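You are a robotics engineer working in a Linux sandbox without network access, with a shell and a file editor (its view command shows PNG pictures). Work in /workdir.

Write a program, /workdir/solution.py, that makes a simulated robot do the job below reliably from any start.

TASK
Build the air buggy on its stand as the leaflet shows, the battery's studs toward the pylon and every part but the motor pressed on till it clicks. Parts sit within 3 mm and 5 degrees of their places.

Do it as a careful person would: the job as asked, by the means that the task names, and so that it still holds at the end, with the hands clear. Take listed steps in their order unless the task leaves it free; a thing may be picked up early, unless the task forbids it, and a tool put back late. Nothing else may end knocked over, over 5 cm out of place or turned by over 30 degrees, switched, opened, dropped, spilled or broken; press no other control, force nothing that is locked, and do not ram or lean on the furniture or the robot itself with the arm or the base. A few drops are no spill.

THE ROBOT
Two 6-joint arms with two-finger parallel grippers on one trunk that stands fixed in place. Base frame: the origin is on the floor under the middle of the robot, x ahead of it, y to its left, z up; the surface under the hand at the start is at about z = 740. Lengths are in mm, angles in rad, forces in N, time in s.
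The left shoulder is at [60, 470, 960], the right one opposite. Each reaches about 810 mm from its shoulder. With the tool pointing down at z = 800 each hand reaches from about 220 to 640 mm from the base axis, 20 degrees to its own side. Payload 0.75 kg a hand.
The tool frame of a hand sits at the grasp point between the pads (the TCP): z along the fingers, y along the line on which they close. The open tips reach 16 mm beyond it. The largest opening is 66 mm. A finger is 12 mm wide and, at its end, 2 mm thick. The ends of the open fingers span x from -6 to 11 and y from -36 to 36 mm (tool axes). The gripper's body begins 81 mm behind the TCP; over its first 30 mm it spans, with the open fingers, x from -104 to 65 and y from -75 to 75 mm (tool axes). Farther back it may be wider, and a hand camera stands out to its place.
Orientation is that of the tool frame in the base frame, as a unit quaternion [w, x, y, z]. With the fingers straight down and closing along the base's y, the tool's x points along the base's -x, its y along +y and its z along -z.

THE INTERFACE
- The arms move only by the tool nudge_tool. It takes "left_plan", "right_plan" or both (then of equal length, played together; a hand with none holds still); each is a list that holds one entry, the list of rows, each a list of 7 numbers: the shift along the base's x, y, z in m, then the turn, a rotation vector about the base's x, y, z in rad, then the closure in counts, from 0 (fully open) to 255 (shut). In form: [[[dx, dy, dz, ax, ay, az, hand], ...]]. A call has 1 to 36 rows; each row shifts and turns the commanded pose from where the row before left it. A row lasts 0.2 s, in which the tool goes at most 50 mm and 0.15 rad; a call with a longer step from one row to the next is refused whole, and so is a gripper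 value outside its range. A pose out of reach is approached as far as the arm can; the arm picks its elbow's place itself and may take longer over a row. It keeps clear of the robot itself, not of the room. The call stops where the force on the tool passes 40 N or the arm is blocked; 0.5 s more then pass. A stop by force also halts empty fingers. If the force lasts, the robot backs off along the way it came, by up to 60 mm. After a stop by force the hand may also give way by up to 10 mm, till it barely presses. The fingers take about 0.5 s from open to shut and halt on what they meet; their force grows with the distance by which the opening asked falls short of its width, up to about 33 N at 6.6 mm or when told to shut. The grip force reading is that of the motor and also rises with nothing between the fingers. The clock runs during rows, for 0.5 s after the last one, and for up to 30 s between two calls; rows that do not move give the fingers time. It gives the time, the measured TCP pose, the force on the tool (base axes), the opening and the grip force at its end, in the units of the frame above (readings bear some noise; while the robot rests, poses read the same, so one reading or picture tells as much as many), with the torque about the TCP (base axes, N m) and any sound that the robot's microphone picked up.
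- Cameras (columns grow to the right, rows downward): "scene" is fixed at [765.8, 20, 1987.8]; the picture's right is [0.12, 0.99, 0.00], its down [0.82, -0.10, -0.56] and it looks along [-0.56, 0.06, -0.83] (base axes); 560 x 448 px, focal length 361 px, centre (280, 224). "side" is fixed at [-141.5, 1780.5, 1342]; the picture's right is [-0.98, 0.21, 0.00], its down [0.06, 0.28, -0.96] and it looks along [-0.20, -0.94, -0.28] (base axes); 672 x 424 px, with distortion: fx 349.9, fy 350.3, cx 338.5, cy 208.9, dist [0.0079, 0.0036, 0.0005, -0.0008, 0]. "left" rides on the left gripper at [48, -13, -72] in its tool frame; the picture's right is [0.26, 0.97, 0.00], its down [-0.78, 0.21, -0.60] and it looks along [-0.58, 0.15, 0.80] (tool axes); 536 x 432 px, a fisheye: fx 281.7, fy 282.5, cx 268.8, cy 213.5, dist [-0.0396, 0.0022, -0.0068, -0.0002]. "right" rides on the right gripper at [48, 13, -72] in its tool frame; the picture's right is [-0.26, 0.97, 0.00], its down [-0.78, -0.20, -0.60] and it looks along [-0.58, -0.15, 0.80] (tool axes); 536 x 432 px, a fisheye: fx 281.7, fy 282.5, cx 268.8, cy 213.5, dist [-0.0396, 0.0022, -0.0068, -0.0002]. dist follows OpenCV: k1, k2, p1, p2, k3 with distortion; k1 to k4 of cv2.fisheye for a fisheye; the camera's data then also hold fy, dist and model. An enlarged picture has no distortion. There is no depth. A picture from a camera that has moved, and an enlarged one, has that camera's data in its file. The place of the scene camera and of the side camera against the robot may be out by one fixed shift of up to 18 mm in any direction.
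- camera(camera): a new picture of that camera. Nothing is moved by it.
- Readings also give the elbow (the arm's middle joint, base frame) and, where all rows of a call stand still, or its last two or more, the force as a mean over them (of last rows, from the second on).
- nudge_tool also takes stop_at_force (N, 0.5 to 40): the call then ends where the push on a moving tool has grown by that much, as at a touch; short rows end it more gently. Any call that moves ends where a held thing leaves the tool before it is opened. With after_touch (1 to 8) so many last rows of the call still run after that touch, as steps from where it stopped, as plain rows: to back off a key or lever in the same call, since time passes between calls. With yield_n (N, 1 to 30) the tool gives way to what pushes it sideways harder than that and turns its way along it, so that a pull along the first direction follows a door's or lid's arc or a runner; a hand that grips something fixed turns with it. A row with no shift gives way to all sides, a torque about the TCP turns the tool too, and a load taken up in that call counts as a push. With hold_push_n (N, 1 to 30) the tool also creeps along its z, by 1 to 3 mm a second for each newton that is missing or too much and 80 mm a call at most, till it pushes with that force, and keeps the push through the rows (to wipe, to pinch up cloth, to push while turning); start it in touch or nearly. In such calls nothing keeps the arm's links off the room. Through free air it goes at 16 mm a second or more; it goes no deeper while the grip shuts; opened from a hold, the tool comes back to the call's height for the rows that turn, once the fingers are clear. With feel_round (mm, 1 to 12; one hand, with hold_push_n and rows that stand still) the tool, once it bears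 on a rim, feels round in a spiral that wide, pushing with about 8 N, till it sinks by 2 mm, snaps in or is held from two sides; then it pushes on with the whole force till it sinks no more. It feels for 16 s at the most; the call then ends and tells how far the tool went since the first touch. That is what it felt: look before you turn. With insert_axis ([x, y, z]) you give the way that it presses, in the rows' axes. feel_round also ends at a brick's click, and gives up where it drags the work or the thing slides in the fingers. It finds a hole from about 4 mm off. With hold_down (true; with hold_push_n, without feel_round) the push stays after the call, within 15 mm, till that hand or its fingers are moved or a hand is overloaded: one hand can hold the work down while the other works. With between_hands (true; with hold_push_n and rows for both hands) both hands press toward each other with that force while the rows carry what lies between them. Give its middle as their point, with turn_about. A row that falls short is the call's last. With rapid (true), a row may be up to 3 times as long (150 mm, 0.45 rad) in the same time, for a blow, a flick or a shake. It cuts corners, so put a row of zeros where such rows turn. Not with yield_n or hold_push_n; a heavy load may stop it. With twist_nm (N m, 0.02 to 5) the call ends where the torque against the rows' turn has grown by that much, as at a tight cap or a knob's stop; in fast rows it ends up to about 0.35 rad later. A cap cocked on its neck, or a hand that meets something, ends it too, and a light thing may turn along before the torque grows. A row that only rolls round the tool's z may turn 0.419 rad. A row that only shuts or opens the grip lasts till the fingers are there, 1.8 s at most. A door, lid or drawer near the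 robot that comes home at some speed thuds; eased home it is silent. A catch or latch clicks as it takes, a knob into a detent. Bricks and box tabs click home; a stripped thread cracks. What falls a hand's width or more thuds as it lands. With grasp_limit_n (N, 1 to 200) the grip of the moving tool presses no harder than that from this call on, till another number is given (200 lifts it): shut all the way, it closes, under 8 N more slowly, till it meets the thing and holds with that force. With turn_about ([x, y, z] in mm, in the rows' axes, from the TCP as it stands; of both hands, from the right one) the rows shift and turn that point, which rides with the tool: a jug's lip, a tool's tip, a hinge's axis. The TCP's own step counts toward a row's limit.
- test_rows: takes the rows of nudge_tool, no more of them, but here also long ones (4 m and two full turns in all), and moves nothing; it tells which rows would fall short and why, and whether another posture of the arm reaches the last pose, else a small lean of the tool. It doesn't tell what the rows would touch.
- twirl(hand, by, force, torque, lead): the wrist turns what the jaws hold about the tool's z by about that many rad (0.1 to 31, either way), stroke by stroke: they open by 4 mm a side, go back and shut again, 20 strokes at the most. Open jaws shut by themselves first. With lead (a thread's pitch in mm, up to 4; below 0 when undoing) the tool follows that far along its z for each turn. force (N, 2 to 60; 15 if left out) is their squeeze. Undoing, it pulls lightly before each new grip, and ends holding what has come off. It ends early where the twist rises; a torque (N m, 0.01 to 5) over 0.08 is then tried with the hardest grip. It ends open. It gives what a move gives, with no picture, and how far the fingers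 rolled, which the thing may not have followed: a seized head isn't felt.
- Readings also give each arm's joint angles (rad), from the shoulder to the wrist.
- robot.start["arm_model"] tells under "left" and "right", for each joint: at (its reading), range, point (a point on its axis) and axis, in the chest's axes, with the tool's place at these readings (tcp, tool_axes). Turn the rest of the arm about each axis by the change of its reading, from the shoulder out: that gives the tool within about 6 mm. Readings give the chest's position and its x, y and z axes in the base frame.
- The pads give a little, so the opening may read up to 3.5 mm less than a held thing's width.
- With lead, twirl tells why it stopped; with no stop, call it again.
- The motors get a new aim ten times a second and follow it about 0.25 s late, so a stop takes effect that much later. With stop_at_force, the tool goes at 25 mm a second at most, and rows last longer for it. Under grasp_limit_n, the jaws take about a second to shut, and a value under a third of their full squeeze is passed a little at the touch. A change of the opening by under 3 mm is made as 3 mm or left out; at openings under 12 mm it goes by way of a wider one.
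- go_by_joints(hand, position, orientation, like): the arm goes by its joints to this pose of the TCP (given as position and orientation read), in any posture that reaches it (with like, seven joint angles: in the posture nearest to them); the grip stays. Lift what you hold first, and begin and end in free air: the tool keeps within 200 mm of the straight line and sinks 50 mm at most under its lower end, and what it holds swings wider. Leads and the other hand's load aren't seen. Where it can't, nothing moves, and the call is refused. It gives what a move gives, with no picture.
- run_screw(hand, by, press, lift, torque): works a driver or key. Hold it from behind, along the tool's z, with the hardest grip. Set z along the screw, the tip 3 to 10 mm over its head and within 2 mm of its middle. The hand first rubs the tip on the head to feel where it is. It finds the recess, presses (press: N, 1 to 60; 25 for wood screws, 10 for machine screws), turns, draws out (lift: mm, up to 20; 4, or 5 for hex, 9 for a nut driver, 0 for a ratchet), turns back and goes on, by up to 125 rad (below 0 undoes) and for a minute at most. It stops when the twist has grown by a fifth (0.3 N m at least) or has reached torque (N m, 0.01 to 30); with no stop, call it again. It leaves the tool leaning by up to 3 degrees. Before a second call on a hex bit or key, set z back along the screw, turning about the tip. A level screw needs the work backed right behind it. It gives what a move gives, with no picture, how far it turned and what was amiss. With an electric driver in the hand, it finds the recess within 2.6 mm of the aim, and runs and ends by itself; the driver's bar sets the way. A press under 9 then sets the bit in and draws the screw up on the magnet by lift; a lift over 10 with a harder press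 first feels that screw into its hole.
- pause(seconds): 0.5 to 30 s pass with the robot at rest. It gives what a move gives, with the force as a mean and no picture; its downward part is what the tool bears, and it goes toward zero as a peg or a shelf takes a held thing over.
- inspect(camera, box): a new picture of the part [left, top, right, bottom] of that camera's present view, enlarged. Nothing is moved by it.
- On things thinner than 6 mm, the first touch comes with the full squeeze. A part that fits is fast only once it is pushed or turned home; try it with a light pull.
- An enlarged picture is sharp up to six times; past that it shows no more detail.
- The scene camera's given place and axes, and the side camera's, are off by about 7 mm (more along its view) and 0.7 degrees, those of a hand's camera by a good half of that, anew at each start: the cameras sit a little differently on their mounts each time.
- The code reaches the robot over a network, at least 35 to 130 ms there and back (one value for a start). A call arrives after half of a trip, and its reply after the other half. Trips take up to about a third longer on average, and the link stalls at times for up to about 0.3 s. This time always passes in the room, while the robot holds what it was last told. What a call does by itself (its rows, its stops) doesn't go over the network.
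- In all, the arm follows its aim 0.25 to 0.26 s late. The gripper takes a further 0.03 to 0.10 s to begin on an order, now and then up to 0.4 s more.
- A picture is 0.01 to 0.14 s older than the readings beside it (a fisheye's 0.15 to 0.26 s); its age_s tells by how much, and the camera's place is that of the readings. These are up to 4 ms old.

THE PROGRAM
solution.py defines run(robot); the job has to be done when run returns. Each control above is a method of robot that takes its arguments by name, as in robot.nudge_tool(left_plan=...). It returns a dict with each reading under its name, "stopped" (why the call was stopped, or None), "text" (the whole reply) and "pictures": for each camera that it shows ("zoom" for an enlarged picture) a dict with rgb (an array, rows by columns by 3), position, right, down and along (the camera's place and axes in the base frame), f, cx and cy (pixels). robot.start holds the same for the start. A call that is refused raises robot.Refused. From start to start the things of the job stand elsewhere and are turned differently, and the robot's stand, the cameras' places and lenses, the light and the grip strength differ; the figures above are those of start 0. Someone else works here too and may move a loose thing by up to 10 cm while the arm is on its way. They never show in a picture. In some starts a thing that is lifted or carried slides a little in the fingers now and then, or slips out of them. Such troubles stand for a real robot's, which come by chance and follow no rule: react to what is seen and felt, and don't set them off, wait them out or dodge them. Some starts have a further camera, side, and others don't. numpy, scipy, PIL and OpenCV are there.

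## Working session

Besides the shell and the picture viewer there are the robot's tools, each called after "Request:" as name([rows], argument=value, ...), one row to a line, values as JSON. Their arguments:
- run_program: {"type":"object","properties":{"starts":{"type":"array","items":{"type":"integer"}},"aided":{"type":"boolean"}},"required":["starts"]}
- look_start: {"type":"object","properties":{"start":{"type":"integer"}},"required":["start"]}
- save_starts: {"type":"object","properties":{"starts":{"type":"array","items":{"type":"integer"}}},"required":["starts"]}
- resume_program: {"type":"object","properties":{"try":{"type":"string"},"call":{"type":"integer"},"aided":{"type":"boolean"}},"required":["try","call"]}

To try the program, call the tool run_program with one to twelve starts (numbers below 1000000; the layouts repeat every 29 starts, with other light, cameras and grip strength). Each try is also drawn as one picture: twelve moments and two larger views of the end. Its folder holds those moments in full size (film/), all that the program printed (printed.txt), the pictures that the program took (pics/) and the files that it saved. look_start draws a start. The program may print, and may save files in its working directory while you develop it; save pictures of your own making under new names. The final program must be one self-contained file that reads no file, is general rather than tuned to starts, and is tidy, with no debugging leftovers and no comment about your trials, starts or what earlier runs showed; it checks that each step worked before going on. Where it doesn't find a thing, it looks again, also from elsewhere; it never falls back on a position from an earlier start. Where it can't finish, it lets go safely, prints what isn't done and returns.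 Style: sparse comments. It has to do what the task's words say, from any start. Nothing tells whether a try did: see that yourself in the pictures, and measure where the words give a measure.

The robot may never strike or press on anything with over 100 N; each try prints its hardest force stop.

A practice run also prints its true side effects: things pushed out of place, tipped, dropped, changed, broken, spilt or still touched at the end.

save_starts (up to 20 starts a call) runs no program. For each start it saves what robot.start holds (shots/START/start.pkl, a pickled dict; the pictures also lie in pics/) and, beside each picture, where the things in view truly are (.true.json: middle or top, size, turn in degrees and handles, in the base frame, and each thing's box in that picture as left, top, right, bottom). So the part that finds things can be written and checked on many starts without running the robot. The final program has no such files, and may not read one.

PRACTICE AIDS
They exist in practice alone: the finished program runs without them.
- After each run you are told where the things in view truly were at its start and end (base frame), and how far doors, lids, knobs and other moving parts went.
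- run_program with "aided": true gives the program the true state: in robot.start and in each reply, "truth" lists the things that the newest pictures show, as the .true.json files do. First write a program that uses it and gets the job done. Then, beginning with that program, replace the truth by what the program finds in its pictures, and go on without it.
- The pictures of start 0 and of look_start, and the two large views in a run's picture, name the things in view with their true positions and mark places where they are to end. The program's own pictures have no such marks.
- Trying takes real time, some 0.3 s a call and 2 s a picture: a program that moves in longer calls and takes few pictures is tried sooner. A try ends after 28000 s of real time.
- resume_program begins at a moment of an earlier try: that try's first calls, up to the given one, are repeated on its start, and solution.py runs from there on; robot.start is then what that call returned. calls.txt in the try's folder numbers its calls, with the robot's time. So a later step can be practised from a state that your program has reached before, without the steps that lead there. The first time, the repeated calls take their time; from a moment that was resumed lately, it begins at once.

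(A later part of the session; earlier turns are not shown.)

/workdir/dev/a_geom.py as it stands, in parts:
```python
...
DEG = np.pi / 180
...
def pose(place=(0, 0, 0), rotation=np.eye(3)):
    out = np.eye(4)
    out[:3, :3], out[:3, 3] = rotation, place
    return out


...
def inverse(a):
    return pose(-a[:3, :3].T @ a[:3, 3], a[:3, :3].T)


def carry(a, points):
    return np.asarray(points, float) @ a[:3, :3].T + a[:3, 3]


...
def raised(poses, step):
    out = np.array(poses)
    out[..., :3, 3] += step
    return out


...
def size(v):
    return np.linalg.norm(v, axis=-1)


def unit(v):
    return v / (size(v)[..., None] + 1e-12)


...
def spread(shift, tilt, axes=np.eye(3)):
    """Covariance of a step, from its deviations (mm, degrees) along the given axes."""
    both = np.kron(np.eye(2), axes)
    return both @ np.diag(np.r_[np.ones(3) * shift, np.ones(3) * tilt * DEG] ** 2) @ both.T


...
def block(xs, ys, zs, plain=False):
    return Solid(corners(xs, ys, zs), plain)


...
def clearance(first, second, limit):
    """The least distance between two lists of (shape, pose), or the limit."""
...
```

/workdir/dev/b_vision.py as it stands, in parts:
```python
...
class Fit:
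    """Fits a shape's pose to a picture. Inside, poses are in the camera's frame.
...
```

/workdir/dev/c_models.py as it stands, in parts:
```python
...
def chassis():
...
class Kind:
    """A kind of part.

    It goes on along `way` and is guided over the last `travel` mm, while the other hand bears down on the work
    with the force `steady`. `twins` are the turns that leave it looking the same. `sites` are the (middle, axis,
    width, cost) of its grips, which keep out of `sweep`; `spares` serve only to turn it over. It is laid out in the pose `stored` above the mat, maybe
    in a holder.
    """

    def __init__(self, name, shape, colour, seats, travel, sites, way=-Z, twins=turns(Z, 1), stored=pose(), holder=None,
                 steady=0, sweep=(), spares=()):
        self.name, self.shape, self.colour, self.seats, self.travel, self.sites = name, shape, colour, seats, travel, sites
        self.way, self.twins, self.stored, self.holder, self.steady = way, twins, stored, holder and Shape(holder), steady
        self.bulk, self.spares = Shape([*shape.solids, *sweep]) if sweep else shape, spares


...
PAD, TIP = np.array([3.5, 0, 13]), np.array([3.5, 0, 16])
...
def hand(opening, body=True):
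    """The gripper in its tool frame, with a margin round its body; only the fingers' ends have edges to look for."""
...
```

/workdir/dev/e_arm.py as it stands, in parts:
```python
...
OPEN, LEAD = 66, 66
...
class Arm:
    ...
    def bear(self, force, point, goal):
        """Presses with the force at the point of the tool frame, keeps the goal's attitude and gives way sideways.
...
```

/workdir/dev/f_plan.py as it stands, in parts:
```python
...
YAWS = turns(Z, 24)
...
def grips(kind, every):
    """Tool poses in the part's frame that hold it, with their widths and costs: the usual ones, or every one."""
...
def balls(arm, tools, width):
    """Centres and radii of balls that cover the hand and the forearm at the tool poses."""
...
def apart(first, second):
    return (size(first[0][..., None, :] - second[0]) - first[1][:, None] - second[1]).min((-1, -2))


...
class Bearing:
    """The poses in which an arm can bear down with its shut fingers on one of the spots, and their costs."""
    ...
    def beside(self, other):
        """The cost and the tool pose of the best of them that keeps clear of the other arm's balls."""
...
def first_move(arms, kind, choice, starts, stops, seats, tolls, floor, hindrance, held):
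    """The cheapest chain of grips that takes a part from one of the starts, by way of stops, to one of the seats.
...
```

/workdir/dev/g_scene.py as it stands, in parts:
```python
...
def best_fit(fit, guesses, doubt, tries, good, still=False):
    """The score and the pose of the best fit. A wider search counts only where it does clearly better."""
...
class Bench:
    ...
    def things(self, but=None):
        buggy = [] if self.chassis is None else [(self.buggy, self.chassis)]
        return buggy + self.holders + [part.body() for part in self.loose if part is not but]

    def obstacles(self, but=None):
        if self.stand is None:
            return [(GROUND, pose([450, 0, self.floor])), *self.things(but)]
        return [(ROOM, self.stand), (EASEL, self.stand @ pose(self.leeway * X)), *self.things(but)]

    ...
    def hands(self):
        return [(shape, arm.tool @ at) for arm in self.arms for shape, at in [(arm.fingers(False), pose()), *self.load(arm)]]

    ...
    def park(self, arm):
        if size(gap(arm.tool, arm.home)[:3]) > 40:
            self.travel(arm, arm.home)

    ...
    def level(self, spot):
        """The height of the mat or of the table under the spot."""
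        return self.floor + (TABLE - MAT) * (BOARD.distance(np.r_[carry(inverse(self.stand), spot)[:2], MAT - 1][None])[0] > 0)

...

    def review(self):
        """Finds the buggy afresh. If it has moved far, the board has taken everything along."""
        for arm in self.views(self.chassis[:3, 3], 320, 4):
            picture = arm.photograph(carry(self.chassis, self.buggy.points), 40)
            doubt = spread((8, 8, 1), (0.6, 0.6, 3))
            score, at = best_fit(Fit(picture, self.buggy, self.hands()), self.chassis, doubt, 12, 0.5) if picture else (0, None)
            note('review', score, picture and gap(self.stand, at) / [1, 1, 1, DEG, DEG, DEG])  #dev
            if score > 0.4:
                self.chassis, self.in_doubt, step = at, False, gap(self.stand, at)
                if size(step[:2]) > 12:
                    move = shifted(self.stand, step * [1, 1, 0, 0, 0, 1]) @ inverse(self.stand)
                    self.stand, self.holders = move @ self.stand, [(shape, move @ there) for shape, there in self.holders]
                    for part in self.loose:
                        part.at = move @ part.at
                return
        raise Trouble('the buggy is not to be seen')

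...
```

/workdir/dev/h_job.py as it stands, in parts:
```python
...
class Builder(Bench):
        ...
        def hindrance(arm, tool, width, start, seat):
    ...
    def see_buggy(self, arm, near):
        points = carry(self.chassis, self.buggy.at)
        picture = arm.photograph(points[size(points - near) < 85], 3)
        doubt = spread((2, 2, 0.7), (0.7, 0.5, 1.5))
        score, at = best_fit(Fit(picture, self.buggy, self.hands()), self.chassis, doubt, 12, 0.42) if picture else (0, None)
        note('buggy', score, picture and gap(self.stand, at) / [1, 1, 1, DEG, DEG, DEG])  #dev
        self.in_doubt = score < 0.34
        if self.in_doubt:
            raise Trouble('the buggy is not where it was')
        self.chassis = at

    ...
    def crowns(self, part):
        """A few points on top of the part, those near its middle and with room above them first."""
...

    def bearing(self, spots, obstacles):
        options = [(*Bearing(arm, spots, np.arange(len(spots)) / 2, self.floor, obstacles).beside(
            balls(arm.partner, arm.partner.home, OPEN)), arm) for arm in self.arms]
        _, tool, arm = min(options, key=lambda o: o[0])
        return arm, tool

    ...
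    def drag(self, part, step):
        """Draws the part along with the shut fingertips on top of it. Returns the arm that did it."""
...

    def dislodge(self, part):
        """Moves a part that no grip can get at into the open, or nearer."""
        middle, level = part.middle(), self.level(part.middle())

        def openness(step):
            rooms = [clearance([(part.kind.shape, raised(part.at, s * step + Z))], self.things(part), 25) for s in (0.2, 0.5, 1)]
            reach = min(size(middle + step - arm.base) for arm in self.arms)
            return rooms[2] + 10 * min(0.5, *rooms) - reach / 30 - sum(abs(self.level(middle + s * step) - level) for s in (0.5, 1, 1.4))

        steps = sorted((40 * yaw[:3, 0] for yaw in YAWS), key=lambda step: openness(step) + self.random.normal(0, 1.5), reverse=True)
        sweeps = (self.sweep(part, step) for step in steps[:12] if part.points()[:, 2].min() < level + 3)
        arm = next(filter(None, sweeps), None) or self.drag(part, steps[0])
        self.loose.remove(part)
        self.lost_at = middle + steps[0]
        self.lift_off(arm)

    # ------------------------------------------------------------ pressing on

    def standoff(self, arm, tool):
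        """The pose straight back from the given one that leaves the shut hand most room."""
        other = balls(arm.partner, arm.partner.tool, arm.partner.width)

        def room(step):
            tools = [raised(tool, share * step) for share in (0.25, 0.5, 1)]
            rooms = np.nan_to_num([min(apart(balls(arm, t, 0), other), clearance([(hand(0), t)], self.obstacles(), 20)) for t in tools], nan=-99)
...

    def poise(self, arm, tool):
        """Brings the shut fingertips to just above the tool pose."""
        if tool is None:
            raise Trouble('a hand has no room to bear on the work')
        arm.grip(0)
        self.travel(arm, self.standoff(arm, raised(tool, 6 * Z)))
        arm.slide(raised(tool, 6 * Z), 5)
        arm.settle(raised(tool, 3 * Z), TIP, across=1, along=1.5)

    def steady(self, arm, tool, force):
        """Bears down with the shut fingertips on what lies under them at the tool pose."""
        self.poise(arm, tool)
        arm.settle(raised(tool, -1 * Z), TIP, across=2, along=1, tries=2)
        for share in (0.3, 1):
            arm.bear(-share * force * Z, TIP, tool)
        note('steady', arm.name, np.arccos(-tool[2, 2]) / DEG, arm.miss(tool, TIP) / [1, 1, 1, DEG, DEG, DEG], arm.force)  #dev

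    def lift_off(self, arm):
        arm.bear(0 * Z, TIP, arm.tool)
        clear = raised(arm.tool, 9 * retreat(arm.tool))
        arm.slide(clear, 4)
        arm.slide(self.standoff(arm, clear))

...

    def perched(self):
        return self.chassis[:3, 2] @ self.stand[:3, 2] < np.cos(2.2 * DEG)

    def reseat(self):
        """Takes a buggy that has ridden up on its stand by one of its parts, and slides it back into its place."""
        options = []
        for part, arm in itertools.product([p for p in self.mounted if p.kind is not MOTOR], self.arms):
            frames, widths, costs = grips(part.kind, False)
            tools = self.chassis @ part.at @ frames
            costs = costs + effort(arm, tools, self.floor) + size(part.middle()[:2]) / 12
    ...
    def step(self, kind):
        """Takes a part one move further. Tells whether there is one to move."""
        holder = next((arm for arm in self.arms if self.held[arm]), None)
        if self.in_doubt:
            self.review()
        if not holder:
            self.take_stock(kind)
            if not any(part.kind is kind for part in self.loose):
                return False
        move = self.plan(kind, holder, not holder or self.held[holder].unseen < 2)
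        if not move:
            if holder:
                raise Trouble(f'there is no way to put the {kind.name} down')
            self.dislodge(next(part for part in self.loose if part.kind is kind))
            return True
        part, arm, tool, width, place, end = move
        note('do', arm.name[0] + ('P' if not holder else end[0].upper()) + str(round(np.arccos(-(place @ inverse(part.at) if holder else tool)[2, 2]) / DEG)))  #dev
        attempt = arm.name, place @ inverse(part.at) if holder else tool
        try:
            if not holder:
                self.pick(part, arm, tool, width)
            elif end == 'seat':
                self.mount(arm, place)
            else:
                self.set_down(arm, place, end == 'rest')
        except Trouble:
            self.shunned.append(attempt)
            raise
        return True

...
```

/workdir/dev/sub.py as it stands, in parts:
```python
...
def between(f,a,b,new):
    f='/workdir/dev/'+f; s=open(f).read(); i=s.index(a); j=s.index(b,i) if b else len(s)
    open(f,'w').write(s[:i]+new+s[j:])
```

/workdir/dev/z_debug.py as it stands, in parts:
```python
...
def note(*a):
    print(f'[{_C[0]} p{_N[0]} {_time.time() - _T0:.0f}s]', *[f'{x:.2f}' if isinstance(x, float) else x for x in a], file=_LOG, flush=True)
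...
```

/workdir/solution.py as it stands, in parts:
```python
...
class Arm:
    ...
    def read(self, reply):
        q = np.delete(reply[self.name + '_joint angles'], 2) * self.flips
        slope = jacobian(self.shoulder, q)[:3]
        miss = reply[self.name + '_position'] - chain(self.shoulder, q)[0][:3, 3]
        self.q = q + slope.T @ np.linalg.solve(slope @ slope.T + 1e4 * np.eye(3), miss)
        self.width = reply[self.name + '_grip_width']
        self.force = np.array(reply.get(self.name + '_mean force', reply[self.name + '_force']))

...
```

Request:
resume_program(try="042_start110", call=857)

```text
start 110: the program ran to its end; ended at 2502 s after 485 calls; force stops 0; side effects: none; picture: runs/049_start110/film.png
truly, at the start (base frame, mm): buggy motor middle [450.0, -230.0, 780.0], turned 0.0 degrees; buggy wheel middle [335.0, 177.0, 786.0], turned -90.0 degrees; buggy wheel middle [335.0, 101.0, 786.0], turned -90.0 degrees; buggy wheel middle [397.0, 177.0, 786.0], turned -90.0 degrees; buggy wheel middle [397.0, 101.0, 786.0], turned -90.0 degrees; motor pylon middle [520.0, -240.0, 791.0], turned -90.0 degrees; motor clamp middle [450.0, -315.0, 773.0], turned -90.0 degrees; buggy propeller middle [520.0, -320.0, 785.0], turned -90.0 degrees; purple block battery middle [375.0, -245.0, 774.0], turned -90.0 degrees; buggy cab middle [500.0, 140.0, 788.0], turned -90.0 degrees; roof beacon middle [385.0, -325.0, 783.0], turned -90.0 degrees; buggy switch middle [315.0, -240.0, 780.0], turned -90.0 degrees; buggy bumper middle [320.0, -315.0, 772.0], turned 0.0 degrees; rear right axle middle [398.0, -17.0, 787.0], turned to 0.0 degrees (shut 0.0, open 360.0); buggy chassis middle [430.0, -82.0, 795.0], turned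 -90.0 degrees; front right axle middle [398.0, -133.0, 787.0], turned to 0.0 degrees (shut 0.0, open 360.0)
truly, at the end (base frame, mm): buggy motor middle [430.0, -9.0, 852.0], turned 0.0 degrees; buggy wheel middle [394.0, -133.0, 787.0], turned -90.0 degrees; buggy wheel middle [467.0, -133.0, 787.0], turned -90.0 degrees; buggy wheel middle [394.0, -17.0, 787.0], turned -90.0 degrees; buggy wheel middle [467.0, -17.0, 787.0], turned -90.0 degrees; motor pylon middle [431.0, -13.0, 824.0], turned -90.0 degrees; motor clamp middle [431.0, -13.0, 855.0], turned 90.0 degrees; buggy propeller middle [427.0, 9.0, 848.0], turned 180.0 degrees; purple block battery middle [431.0, -75.0, 806.0], turned -90.0 degrees; buggy cab middle [430.0, -75.0, 821.0], turned -90.0 degrees; roof beacon middle [430.0, -64.0, 851.0], turned -165.0 degrees; buggy switch middle [430.0, -129.0, 812.0], turned -90.0 degrees; buggy bumper middle [430.0, -164.0, 804.0], turned 91.0 degrees; front right axle middle [398.0, -133.0, 787.0], turned to -7.3 degrees (shut 0.0, open 360.0); buggy chassis middle [430.0, -82.0, 795.0], turned -90.0 degrees
truly, parts that move: rear right axle turns from 0 (shut) to 360 (open) degrees: 0 at the start, -0.4 to 8.8 on the way, 6.9 at the end; front right axle turns from 0 (shut) to 360 (open) degrees: 0 at the start, -9.7 to 0 on the way, -7.3 at the end; rear left axle turns from 0 (shut) to 360 (open) degrees: -6.3 at the start, -6.3 to -4.8 on the way, -5.5 at the end; front left axle turns from 0 (shut) to 360 (open) degrees: 15.2 at the start, 15.2 to 15.3 on the way, 15.2 at the end
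```

```bash
cd /workdir; ./lg2 049 0 99999 "try|examine|review|dragging|steady|in |bear|part |buggy|plan|shut|TEXT" | head -24
```

```text
[838 p0 569s] CHECKPOINT 838 clamp
[851 p18 601s] found clamp 0.68 [426.59 -49.69 812.74] [-0.96 -0.28 -0.05]
[878 p74 642s] drag clamp [38.64 10.35 0.] [-4. -4. 11.74]
[950 p130 768s] found clamp 0.61 [431.31 -27.31 814.96] [0.04 -0.1 -0.99]
[965 p165 785s] do lP26
[966 p165 786s] detour left 6 [20. 15. 15. 10.17]
[979 p167 796s] do lR20
[979 p167 797s] detour left 6 [1.01 15. 15. 13.98]
[989 p169 807s] down [0.2 0.65 -0.14 0.11 0.07 -0.23] [-3.7 3.1 9.1]
[1016 p170 829s] reseat right 37.30 [1.03 -1.66 -7.34 0.05 0.26 -0.23] [-2.3 2.8 -6.9]
[1022 p170 834s] reseat right 37.30 [-0.68 -0.03 -0.42 0.03 0.01 0.05] [-4.4 -3.5 2.3]
[1047 p173 854s] reseat right 37.30 [-0.12 -0.29 -5.62 0.2 0. 0.03] [5. 5.9 -1.6]
[1053 p173 860s] reseat right 37.30 [-0.79 -0.82 -5.14 -0.44 0.33 -0.1] [-6.4 -7.5 20.8]
[1086 p176 885s] reseat right 37.30 [-0.26 0.66 -6.29 0.08 0.08 0.09] [5.8 6.5 -0.1]
[1092 p176 889s] reseat right 37.30 [-1.79 -1.25 -5.12 -0.51 0.39 -0.08] [-5.2 -5.8 25.]
[1100 p177 896s] do lP40
[1119 p179 908s] do lR50
[1129 p181 920s] down [0.33 0.71 0.1 0.16 0.05 0.09] [0.4 -1.6 5.9]
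[1132 p181 923s] do rP30
[1149 p183 939s] do rS55
[1173 p191 968s] seated 1 -0.32 [-0.37 -0.09 -0.] [-0.27 -0.6 0.32] [-1.8 -1. 0.5]
[1180 p193 976s] CHECKPOINT 1180 propeller
[1180 p193 977s] do rP0
[1198 p195 989s] do rR3
```

```bash
cd /workdir; ./lg2 049 0 1200 "try|examine|dragging|steady|in |bear|part |plan|TEXT|detour" | head -48
```

```text
[838 p0 569s] CHECKPOINT 838 clamp
[843 p1 573s] review 0.75 [-0.08 -0.7 0.32 0. 0.03 0.21]
[851 p18 601s] found clamp 0.68 [426.59 -49.69 812.74] [-0.96 -0.28 -0.05]
[878 p74 642s] drag clamp [38.64 10.35 0.] [-4. -4. 11.74]
[920 p76 674s] review 0.74 [-7.03 5.11 6.06 -6.3 1.79 -0.69]
[950 p130 768s] found clamp 0.61 [431.31 -27.31 814.96] [0.04 -0.1 -0.99]
[965 p165 785s] do lP26
[975 p166 791s] shut 30.00 31 [-0.21 0.11 0.05 0.17 0.05 0.03]
[979 p167 796s] do lR20
[989 p169 807s] down [0.2 0.65 -0.14 0.11 0.07 -0.23] [-3.7 3.1 9.1]
[999 p170 819s] buggy 0.75 [-6.28 5.36 6.36 -6.46 1.6 -0.84]
[1010 p170 823s] shut 36.30 37.30 [0.02 -0.02 -0.25 0.06 -0.18 -0.01]
[1016 p170 829s] reseat right 37.30 [1.03 -1.66 -7.34 0.05 0.26 -0.23] [-2.3 2.8 -6.9]
[1022 p170 834s] reseat right 37.30 [-0.68 -0.03 -0.42 0.03 0.01 0.05] [-4.4 -3.5 2.3]
[1030 p172 841s] review 0.50 [0.37 -1.85 5.77 -6.2 0.41 -0.23]
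[1034 p173 846s] buggy 0.44 [0.11 -0.84 5.72 -5.38 0.22 -0.33]
[1045 p173 851s] shut 36.30 37.30 [-0.73 -0.64 -0.89 0.06 -0.02 0.07]
[1047 p173 854s] reseat right 37.30 [-0.12 -0.29 -5.62 0.2 0. 0.03] [5. 5.9 -1.6]
[1053 p173 860s] reseat right 37.30 [-0.79 -0.82 -5.14 -0.44 0.33 -0.1] [-6.4 -7.5 20.8]
[1061 p174 866s] review 0.51 [0.97 0.03 5.44 -5.18 -0.06 0.11]
[1065 p176 873s] buggy 0.41 [0.67 -0.09 5.98 -5.22 0.07 -0.2]
[1080 p176 879s] shut 36.30 37.30 [0.16 0.41 1.6 0.11 -0.16 0.04]
[1086 p176 885s] reseat right 37.30 [-0.26 0.66 -6.29 0.08 0.08 0.09] [5.8 6.5 -0.1]
[1092 p176 889s] reseat right 37.30 [-1.79 -1.25 -5.12 -0.51 0.39 -0.08] [-5.2 -5.8 25.]
[1100 p177 895s] review 0.52 [1.08 -0.03 5.7 -5.02 0.03 0.2]
[1100 p177 896s] do lP40
[1115 p178 905s] shut 30.30 31 [-0.14 -0.01 0.13 -0.05 -0.39 -0.02]
[1119 p179 908s] do lR50
[1129 p181 920s] down [0.33 0.71 0.1 0.16 0.05 0.09] [0.4 -1.6 5.9]
[1132 p181 923s] do rP30
[1145 p182 936s] shut 30.30 31 [-0.67 -0.3 0.82 -0.15 -0.11 -0.19]
[1149 p183 939s] do rS55
[1153 p185 950s] buggy 0.40 [1.09 1.57 5.33 -4.92 0.13 0.16]
[1158 p189 957s] buggy 0.71 [1.36 0.53 0.61 0. -0.09 0.24]
[1173 p191 968s] seated 1 -0.32 [-0.37 -0.09 -0.] [-0.27 -0.6 0.32] [-1.8 -1. 0.5]
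[1178 p192 974s] buggy 0.72 [0.9 0.63 0.81 0. 0.01 -0.15]
[1180 p193 976s] CHECKPOINT 1180 propeller
[1180 p193 977s] do rP0
[1194 p194 986s] shut 10.50 12 [-0.38 0.72 -0.21 -0.1 0.06 -0.16]
[1198 p195 989s] do rR3
```

```bash
cd /workdir; ./ed <<'E'
between('h_job.py','    def bearing(self, spots, obstacles):','    # ------------------------------------------------------------ pressing on','''    def drag(self, part):
        """Draws a part that no grip can get at into the open, with the shut fingertips on top of it."""
        middle, tops = part.middle(), self.crowns(part)

        def openness(step):
            rooms = [clearance([(part.kind.shape, raised(part.at, s * step + Z))], self.things(part), 25) for s in (0.2, 0.5, 1)]
            reach = min(size(middle + step - arm.base) for arm in self.arms)
            return rooms[2] + 10 * min(0.5, *rooms) - reach / 30 - abs(self.level(middle + step) - self.level(middle))

        step = max((40 * yaw[:3, 0] for yaw in YAWS), key=lambda step: openness(step) + self.random.normal(0, 1.5))
        options = [(*Bearing(arm, tops, np.arange(len(tops)) / 2, self.floor, self.obstacles(part)).beside(
            balls(arm.partner, arm.partner.home, OPEN)), arm) for arm in self.arms]
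        _, tool, arm = min(options, key=lambda o: o[0])
        note('drag', part.kind.name, step, tool is not None and carry(tool, TIP) - middle)  #dev
        self.park(arm.partner)
        self.steady(arm, tool, 4)
        pull = 2
        for _ in range(24):
            before = arm.tool
            left = (step - (before - tool)[:3, 3])[:2]
            if size(left) < 8:
                break
            arm.bear(np.r_[pull * unit(left), -3], TIP, tool)
            pull = np.clip(pull + 1 - size((arm.tool - before)[:2, 3]) / 3, 1, 10)
            note('dragging', (arm.tool - tool)[:3, 3], arm.force)  #dev
        self.loose.remove(part)
        self.lost_at = middle + step
        self.lift_off(arm)

''')
sub('h_job.py',('''    def poise(self, arm, tool):
        """Brings the shut fingertips to just above the tool pose."""
''','''    def steady(self, arm, tool, force):
        """Bears down with the shut fingertips on what lies under them at the tool pose."""
'''),
('''
    def steady(self, arm, tool, force):
        """Bears down with the shut fingertips on what lies under them at the tool pose."""
        self.poise(arm, tool)
''',''),("self.dislodge(next(","self.drag(next("),
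("""    def perched(self):
        return self.chassis[:3, 2] @ self.stand[:3, 2] < np.cos(2.2 * DEG)

""",""),
("""        doubt = spread((2, 2, 0.7), (0.7, 0.5, 1.5))
        score, at = best_fit(Fit(picture, self.buggy, self.hands()), self.chassis, doubt, 12, 0.42) if picture else (0, None)
""","""        score, at = self.fit_buggy(picture, spread((2, 2, 0.7), (0.7, 0.5, 1.5)))
"""))
sub('g_scene.py',("""            doubt = spread((8, 8, 1), (0.6, 0.6, 3))
            score, at = best_fit(Fit(picture, self.buggy, self.hands()), self.chassis, doubt, 12, 0.5) if picture else (0, None)
""","""            score, at = self.fit_buggy(picture, spread((8, 8, 1), (0.6, 0.6, 3)))
"""),
("""    def review(self):
""","""    def perched(self):
        return self.chassis[:3, 2] @ self.stand[:3, 2] < np.cos(2.2 * DEG)

    def fit_buggy(self, picture, doubt):
        guesses = np.array([self.chassis, self.stand]) if self.perched() else self.chassis
        return best_fit(Fit(picture, self.buggy, self.hands()), guesses, doubt, 12, 0.58) if picture else (0, None)

    def review(self):
"""))
E
sed -i 's/dislodge/drag/g' dev/x_late.txt; cat dev/b_vision.py
```

```text
2037 lines


# ---------------------------------------------------------------- pictures

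class Picture:
    """An enlarged, undistorted picture with its edge strength by direction."""

    def __init__(self, data, camera=np.eye(4)):
        self.camera = camera
        self.rgb, self.f, self.centre = data['rgb'], data['f'], np.array([data['cx'], data['cy']]) - 0.5
        self.limit = np.array(self.rgb.shape[1::-1])
        self.smooth = cv2.GaussianBlur(self.rgb.astype(np.float32), (0, 0), 0.9)
        gx, gy = (cv2.Sobel(self.smooth, -1, *order, scale=1 / 8) for order in ((1, 0), (0, 1)))
        self.tensor = np.dstack([(gx * gx).sum(2), (gx * gy).sum(2), (gy * gy).sum(2)])
        light = cv2.GaussianBlur(self.smooth.mean(2), (0, 0), 3)
        self.floor = 0.9 + 0.016 * light + 0.8 * np.sqrt(np.median(self.tensor[..., 0] + self.tensor[..., 2]))
        self.maps = {}

    def halved(self):
        cx, cy = (self.centre + 0.5) / 2
        rgb = cv2.resize(self.rgb, None, fx=0.5, fy=0.5, interpolation=cv2.INTER_AREA)
        return Picture(dict(rgb=rgb, f=self.f / 2, cx=cx, cy=cy), self.camera)

    def project(self, points):
        return self.f * points[:, :2] / np.maximum(points[:, 2:], 1) + self.centre

    def ray(self, pixel):
        return unit(np.r_[(pixel - self.centre) / self.f, 1])

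    def inside(self, pixels, border=4):
        return ((pixels > border) & (pixels < self.limit - 1 - border)).all(-1)

    def shows(self, points):
        """Whether the body that the points span may be in view."""
        low, high = (edge * points[:, 2:] / self.f for edge in (-self.centre, self.limit - self.centre))
        return not ((points[:, :2] < low).all(0).any() or (points[:, :2] > high).all(0).any())

    @staticmethod
    def strength(tensor, nx, ny, floor):
        across = tensor[..., 0] * nx * nx + 2 * tensor[..., 1] * nx * ny + tensor[..., 2] * ny * ny
        along = tensor[..., 0] + tensor[..., 2] - across
        clean = np.maximum(np.sqrt(np.abs(across)) - 1.5 * np.sqrt(np.abs(along)), 0) / floor
        return np.sqrt(np.abs(across)), clean ** 2 / (1 + clean ** 2)

    def edges_near(self, pixels, normals, reach):
        """For each pixel the offset along its normal to the likeliest edge, and how sure that edge is."""
        steps = np.arange(-np.ceil(reach) - 1, np.ceil(reach) + 1.1, 0.5)
        grid = (pixels[:, None] + steps[:, None] * normals[:, None]).astype(np.float32)
        tensor, floor = (cv2.remap(m, grid, None, cv2.INTER_LINEAR, borderMode=cv2.BORDER_REPLICATE)
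                         for m in (self.tensor, self.floor))
        raw, sure = self.strength(tensor, normals[:, :1], normals[:, 1:], floor)
        before, here, after = raw[:, :-4], raw[:, 2:-2], raw[:, 4:]
        peak = (here >= raw[:, 1:-3]) & (here > raw[:, 3:-1]) & (here > before) & (here > after)
        best = (peak * sure[:, 2:-2] * np.exp(-(steps[2:-2] / reach) ** 2 * 1.5)).argmax(1)
        pick = np.arange(len(pixels)), best
        fine = 0.5 * (after[pick] - before[pick]) / np.maximum(2 * here[pick] - before[pick] - after[pick], 1e-6)
        return steps[2:-2][best] + np.clip(fine, -0.6, 0.6), (peak * sure[:, 2:-2])[pick]

    def votes(self, pixels, normals, weights, reach, cell):
        """Mean edge support of the pixels for each shift by whole cells within the reach."""
        if cell not in self.maps:
            angles = np.arange(12) * np.pi / 12
            maps = [self.strength(self.tensor, np.float32(np.cos(a)), np.float32(np.sin(a)), self.floor)[1] for a in angles]
            self.maps[cell] = np.stack([cv2.GaussianBlur(cv2.dilate(m, np.ones((cell | 1, cell | 1))), (0, 0), 0.5 * cell)
                                        [::cell, ::cell] for m in maps])
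        n = int(np.ceil(reach / cell))
        windows = np.lib.stride_tricks.sliding_window_view(
            np.pad(self.maps[cell], ((0, 0), (n, n + 1), (n, n + 1))), (2 * n + 1, 2 * n + 1), axis=(1, 2))
        way = np.round(np.arctan2(normals[:, 1], normals[:, 0]) * 12 / np.pi).astype(int) % 12
        u, v = np.round(pixels / cell).astype(int).T
        return np.tensordot(weights / weights.sum(), windows[way, v, u], 1), np.arange(-n, n + 1) * cell


class Fit:
    """Fits a shape's pose to a picture. Inside, poses are in the camera's frame.

    screens are (shape, pose) pairs that may hide it; riders are shapes that hide it and move with it.
    A pose in which less than `least` mm of edges show scores lower for it.
    """

    def __init__(self, picture, shape, screens=(), riders=(), least=0):
        self.picture, self.shape, self.riders, self.least = picture, shape, riders, least
        self.screens = [(solid, inverse(at) @ picture.camera) for s, at in screens for solid in s.solids
                        if picture.shows(carry(inverse(picture.camera) @ at, solid.points))]
        self.middles = np.array([carry(inverse(back), solid.middle) for solid, back in self.screens])
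        self.radii = np.array([solid.radius for solid, _ in self.screens])

    def samples(self, at):
        eye = inverse(at)[:3, 3]
        index = self.shape.seen(eye)
        for shape in self.riders:
            index = index[~shape.hides(self.shape.at[index], eye)]
        if self.screens:
            middle = carry(at, self.shape.middle)
            along = (self.middles @ middle / (middle @ middle)).clip(0, 1)
            for k in np.flatnonzero(size(self.middles - along[:, None] * middle) < self.radii + self.shape.radius):
                solid, back = self.screens[k]
                index = index[~solid.blocks(carry(back @ at, self.shape.at[index]), back[:3, 3])]
        return index

    def trace(self, at, index):
        points = carry(at, self.shape.at[index])
        pixels = self.picture.project(points)
        run = self.picture.project(points + self.shape.run[index] @ at[:3, :3].T) - pixels
        keep = self.picture.inside(pixels) & (points[:, 2] > 15)
        return points[keep], pixels[keep], unit(run[keep, ::-1] * [1, -1]), size(run[keep])

    def length(self, at):
        """How many mm of edges show in this pose of the base frame."""
        at = inverse(self.picture.camera) @ at
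        return self.trace(at, self.samples(at))[3].sum() * size(at[:3, 3]) / self.picture.f

    def slide(self, at, index, reach):
        """The edge support after the best of the sideways shifts up to the reach (mm), and that pose."""
        points, pixels, normals, length = self.trace(at, index)
        if len(points) < 12:
            return 0, at
        scale = self.picture.f / np.median(points[:, 2])
        reach = max(reach * scale, 4)
        thin = slice(None, None, len(points) // 300 + 1)
        votes, shifts = self.picture.votes(pixels[thin], normals[thin], length[thin], reach, 2 if reach < 25 else 4 if reach < 60 else 6)
        votes = votes * (1 - 0.1 * (shifts[:, None] ** 2 + shifts ** 2) / reach ** 2)
        v, u = np.unravel_index(votes.argmax(), votes.shape)
        return votes.max() * length.sum() / max(length.sum(), self.least * scale), shifted(at, np.array([shifts[u], shifts[v], 0]) / scale)

    def equations(self, at, index, reach):
        points, pixels, normals, length = self.trace(at, index)
        if not len(points):
            return np.zeros((0, 6)), length, length, length
        offset, sure = self.picture.edges_near(pixels, normals, reach)
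        slope = np.c_[normals, -(normals * points[:, :2]).sum(1) / points[:, 2]] * (self.picture.f / points[:, 2:])
        return np.c_[slope, np.cross(points - at[:3, 3], slope)], offset, sure, length

    def refine(self, at, prior, doubt, reaches=(9, 7, 5, 4, 3, 2.5, 2, 2)):
        """Returns the share of the edges that the picture bears out, the pose and its covariance."""
        belief = np.linalg.inv(doubt)
        for k, reach in enumerate(reaches):
            if k % 4 == 0:
                index = self.samples(at)
            slope, offset, sure, length = self.equations(at, index, reach)
            step, pull = np.zeros(6), gap(at, prior)
            for _ in range(3):
                weight = sure * length / 25 / (1 + ((offset - slope @ step) / (0.3 * reach)) ** 2) ** 2
                firm = belief + slope.T @ (slope * weight[:, None])
                step = np.linalg.solve(firm, belief @ pull + slope.T @ (weight * offset))
            at = shifted(at, step)
        support = (length * np.minimum(2 * sure, 1) * np.exp(-((offset - slope @ step) / 1.4) ** 2)).sum()
        return support / (max(length.sum(), self.least * self.picture.f / size(at[:3, 3])) + 60), at, np.linalg.inv(firm)

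    def best(self, guesses, doubt, tries=8, keep=4):
        """The best fit near any of the guessed poses. Takes and gives poses and covariances in the base frame."""
        camera = self.picture.camera
        axes = np.kron(np.eye(2), camera[:3, :3])
        doubt = axes.T @ doubt @ axes
        reach = 2.5 * np.sqrt(np.diag(doubt)[:2].max())
        draws = np.random.default_rng(0).normal(size=(tries, 6)) @ np.linalg.cholesky(doubt).T
        draws[0], starts = 0, []
        for prior in inverse(camera) @ np.reshape(guesses, (-1, 4, 4)):
            index, ray = self.samples(prior), unit(prior[:3, 3])
            starts += [(*self.slide(shifted(prior, np.r_[ray * (ray @ d[:3]), d[3:]]), index, reach), prior) for d in draws]
        fits = []
        for _, at, prior in sorted(starts, key=lambda s: -s[0])[:keep]:
            score, at, covariance = self.refine(at, prior, doubt)
            fits.append((score - 0.002 * gap(prior, at) @ np.linalg.solve(doubt, gap(prior, at)), at, prior))
        _, at, prior = max(fits, key=lambda f: f[0])
        score, at, covariance = self.refine(at, prior, doubt, (5, 3, 2, 2))
        shown(self, at, score)  #dev
        return score, camera @ at, axes @ covariance @ axes.T
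```

```bash
cd /workdir; ./ed final <<'E'
sub('c_models.py',("""    width, cost) of its grips, which keep out of `sweep`; `spares` serve only to turn it over. It is laid out in the pose `stored` above the mat, maybe
    in a holder.
""","""    width, cost) of its grips, which keep out of `sweep`; `spares` serve only to turn it over. It is laid out in
    the pose `stored` above the mat, maybe in a holder.
"""))
E
sed -n 1,75p solution.py; awk 'length>140' solution.py | wc -l; python -m pyflakes solution.py 2>&1 | head; python - <<'E'
import ast,re,collections
s=open('/workdir/solution.py').read(); t=ast.parse(s)
words=collections.Counter(re.findall(r'[A-Za-z_]\w*',s))
names=[n.name for n in ast.walk(t) if isinstance(n,(ast.FunctionDef,ast.ClassDef))]
names+=[x.id for n in t.body if isinstance(n,ast.Assign) for tg in n.targets for x in ast.walk(tg) if isinstance(x,ast.Name)]
names+=[a.asname or a.name for n in t.body if isinstance(n,(ast.Import,ast.ImportFrom)) for a in n.names]
print([n for n in names if words[n]<2])
for f in ast.walk(t):
    if isinstance(f,ast.FunctionDef):
        st={x.id for x in ast.walk(f) if isinstance(x,ast.Name) and isinstance(x.ctx,ast.Store)}|{a.arg for a in f.args.args}
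        ld={x.id for x in ast.walk(f) if isinstance(x,ast.Name) and isinstance(x.ctx,ast.Load)}
        u=st-ld-{'_','self'}
        if u: print(f.name,u)
E
grep -n "#" solution.py | grep -v -- "-----"
```

```text
1937 lines
"""Builds the air buggy with two soft arms, guided by edge models fitted to the hand cameras' pictures.

Lengths are in mm, angles in rad, forces in N. Poses are 4x4 matrices. Every part is modelled as it
sits on the finished buggy: x across it, y toward the pylon, z up.
"""
import contextlib
import functools
import itertools

import cv2
import numpy as np
from scipy.spatial import ConvexHull
from scipy.spatial.transform import Rotation

X, Y, Z = np.eye(3)
DEG = np.pi / 180


class Trouble(Exception):
    pass


# ---------------------------------------------------------------- poses

def turn(vector):
    return cv2.Rodrigues(np.asarray(vector, float))[0]


def turn_of(matrix):
    return Rotation.from_matrix(matrix).as_rotvec()


def pose(place=(0, 0, 0), rotation=np.eye(3)):
    out = np.eye(4)
    out[:3, :3], out[:3, 3] = rotation, place
    return out


def spin(vector):
    return pose(rotation=turn(vector))


def inverse(a):
    return pose(-a[:3, :3].T @ a[:3, 3], a[:3, :3].T)


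def carry(a, points):
    return np.asarray(points, float) @ a[:3, :3].T + a[:3, 3]


def shifted(a, step):
    """The pose moved by step[:3] and turned about its own origin by step[3:], in the outer axes."""
    return pose(a[:3, 3] + step[:3], turn(step[3:]) @ a[:3, :3] if len(step) > 3 else a[:3, :3])


def raised(poses, step):
    out = np.array(poses)
    out[..., :3, 3] += step
    return out


def gap(a, b):
    """The step that takes pose a to pose b."""
    return np.r_[b[:3, 3] - a[:3, 3], turn_of(b[:3, :3] @ a[:3, :3].T)]


def size(v):
    return np.linalg.norm(v, axis=-1)


def unit(v):
    return v / (size(v)[..., None] + 1e-12)


def skew(v):
8
python3.13: No module named pyflakes
[]
1045:COLOURS = {  # hue in degrees, saturation and value: from, to
1437:                        # Where a part lies, the leaflet's easel cannot stand.
1740:        # Beyond the stand's ends, a push from above leans toward its middle, so that the buggy doesn't tip.
1752:                    # Caught on the rim: it draws back and lines up again.
1765:                    # A wheel's push is kept from lifting the chassis, and turns with it as far as the stand lets it.
1805:                # These look much the same upside down, and then go in without a click.
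```

```bash
cd /workdir; awk 'length>140 && !/#dev/ {print FILENAME": "$0}' dev/[a-h]_*.py
```

```text
dev/c_models.py:              way=-X, twins=turns(X, 24), stored=pose(21 * Z), holder=[block(10, 12, (-21, -13), True), block(7, 17, (-21, -17.5), True)], steady=20)
dev/c_models.py:                  [((0, y, 0), turn(Y * a * DEG) @ X, 12, c) for a in range(0, 60, 15) for y, c in ((13.3, 0), (14, .2), (14.7, .6), (15.7, 1.6))],
dev/c_models.py:                  sweep=[lathe([(28.5, 4), (28.5, 10)], axis=1, plain=True)], spares=[((0, 6.8, 20), unit(np.array([9.45, 2.9, 0])), 19.8, 3)])
dev/f_plan.py:                 table[end] += hindrance(arms[a], tools[end[1:]], widths[g], p if p < len(starts) else start, places[p] if seated[p] else None)
dev/h_job.py:         held = holder and (holder, inverse(parts[0].at), holder.width + 1, (max(0, size(parts[0].slid) - 4) / 1.2) ** 2 + 30 * (parts[0].jams > 1))
dev/h_job.py:         _, move = first_move(self.arms, kind, grips(kind, True), starts, [], [raised(at, spot) for spot in spots[:2] for at in leaning], tolls,
dev/h_job.py:             rooms = np.nan_to_num([min(apart(balls(arm, t, 0), other), clearance([(hand(0), t)], self.obstacles(), 20)) for t in tools], nan=-99)
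dev/h_job.py:             options += [(costs[k] + crowding(tools[k], widths[k] + 7, self.obstacles(), 0.8), arm, tools[k], widths[k]) for k in np.argsort(costs)[:25]]
```

```bash
cd /workdir; ./ed <<'E'
sub('c_models.py',("stored=pose(21 * Z), holder=[block(10, 12,","stored=pose(21 * Z), steady=20,\n             holder=[block(10, 12,"),
("block(7, 17, (-21, -17.5), True)], steady=20)","block(7, 17, (-21, -17.5), True)])"),
("for a in range(0, 60, 15) for y, c in","for a in range(0, 60, 15)\n                  for y, c in"),
("plain=True)], spares=[((0, 6.8, 20)","plain=True)],\n                 spares=[((0, 6.8, 20)"))
sub('f_plan.py',("""                table[end] += hindrance(arms[a], tools[end[1:]], widths[g], p if p < len(starts) else start, places[p] if seated[p] else None)
""","""                source, seat = p if p < len(starts) else start, places[p] if seated[p] else None
                table[end] += hindrance(arms[a], tools[end[1:]], widths[g], source, seat)
"""))
sub('h_job.py',("""        held = holder and (holder, inverse(parts[0].at), holder.width + 1, (max(0, size(parts[0].slid) - 4) / 1.2) ** 2 + 30 * (parts[0].jams > 1))
        helpers = {}
""","""        mistrust = (max(0, size(parts[0].slid) - 4) / 1.2) ** 2 + 30 * (parts[0].jams > 1)
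        held, helpers = holder and (holder, inverse(parts[0].at), holder.width + 1, mistrust), {}
"""),
("""        _, move = first_move(self.arms, kind, grips(kind, True), starts, [], [raised(at, spot) for spot in spots[:2] for at in leaning], tolls,
                             self.floor, lambda *hold: hindrance(*hold[:4], None), held)
""","""        ends = [raised(at, spot) for spot in spots[:2] for at in leaning]
        _, move = first_move(self.arms, kind, grips(kind, True), starts, [], ends, tolls, self.floor,
                             lambda *hold: hindrance(*hold[:4], None), held)
"""),
("""            rooms = np.nan_to_num([min(apart(balls(arm, t, 0), other), clearance([(hand(0), t)], self.obstacles(), 20)) for t in tools], nan=-99)
""","""            rooms = [min(apart(balls(arm, t, 0), other), clearance([(hand(0), t)], self.obstacles(), 20)) for t in tools]
            rooms = np.nan_to_num(rooms, nan=-99)
"""),
("arm, tools[k], widths[k]) for k in np.argsort(costs)[:25]]","arm, tools[k], widths[k])\n                        for k in np.argsort(costs)[:25]]"))
E
```

```text
2044 lines
```

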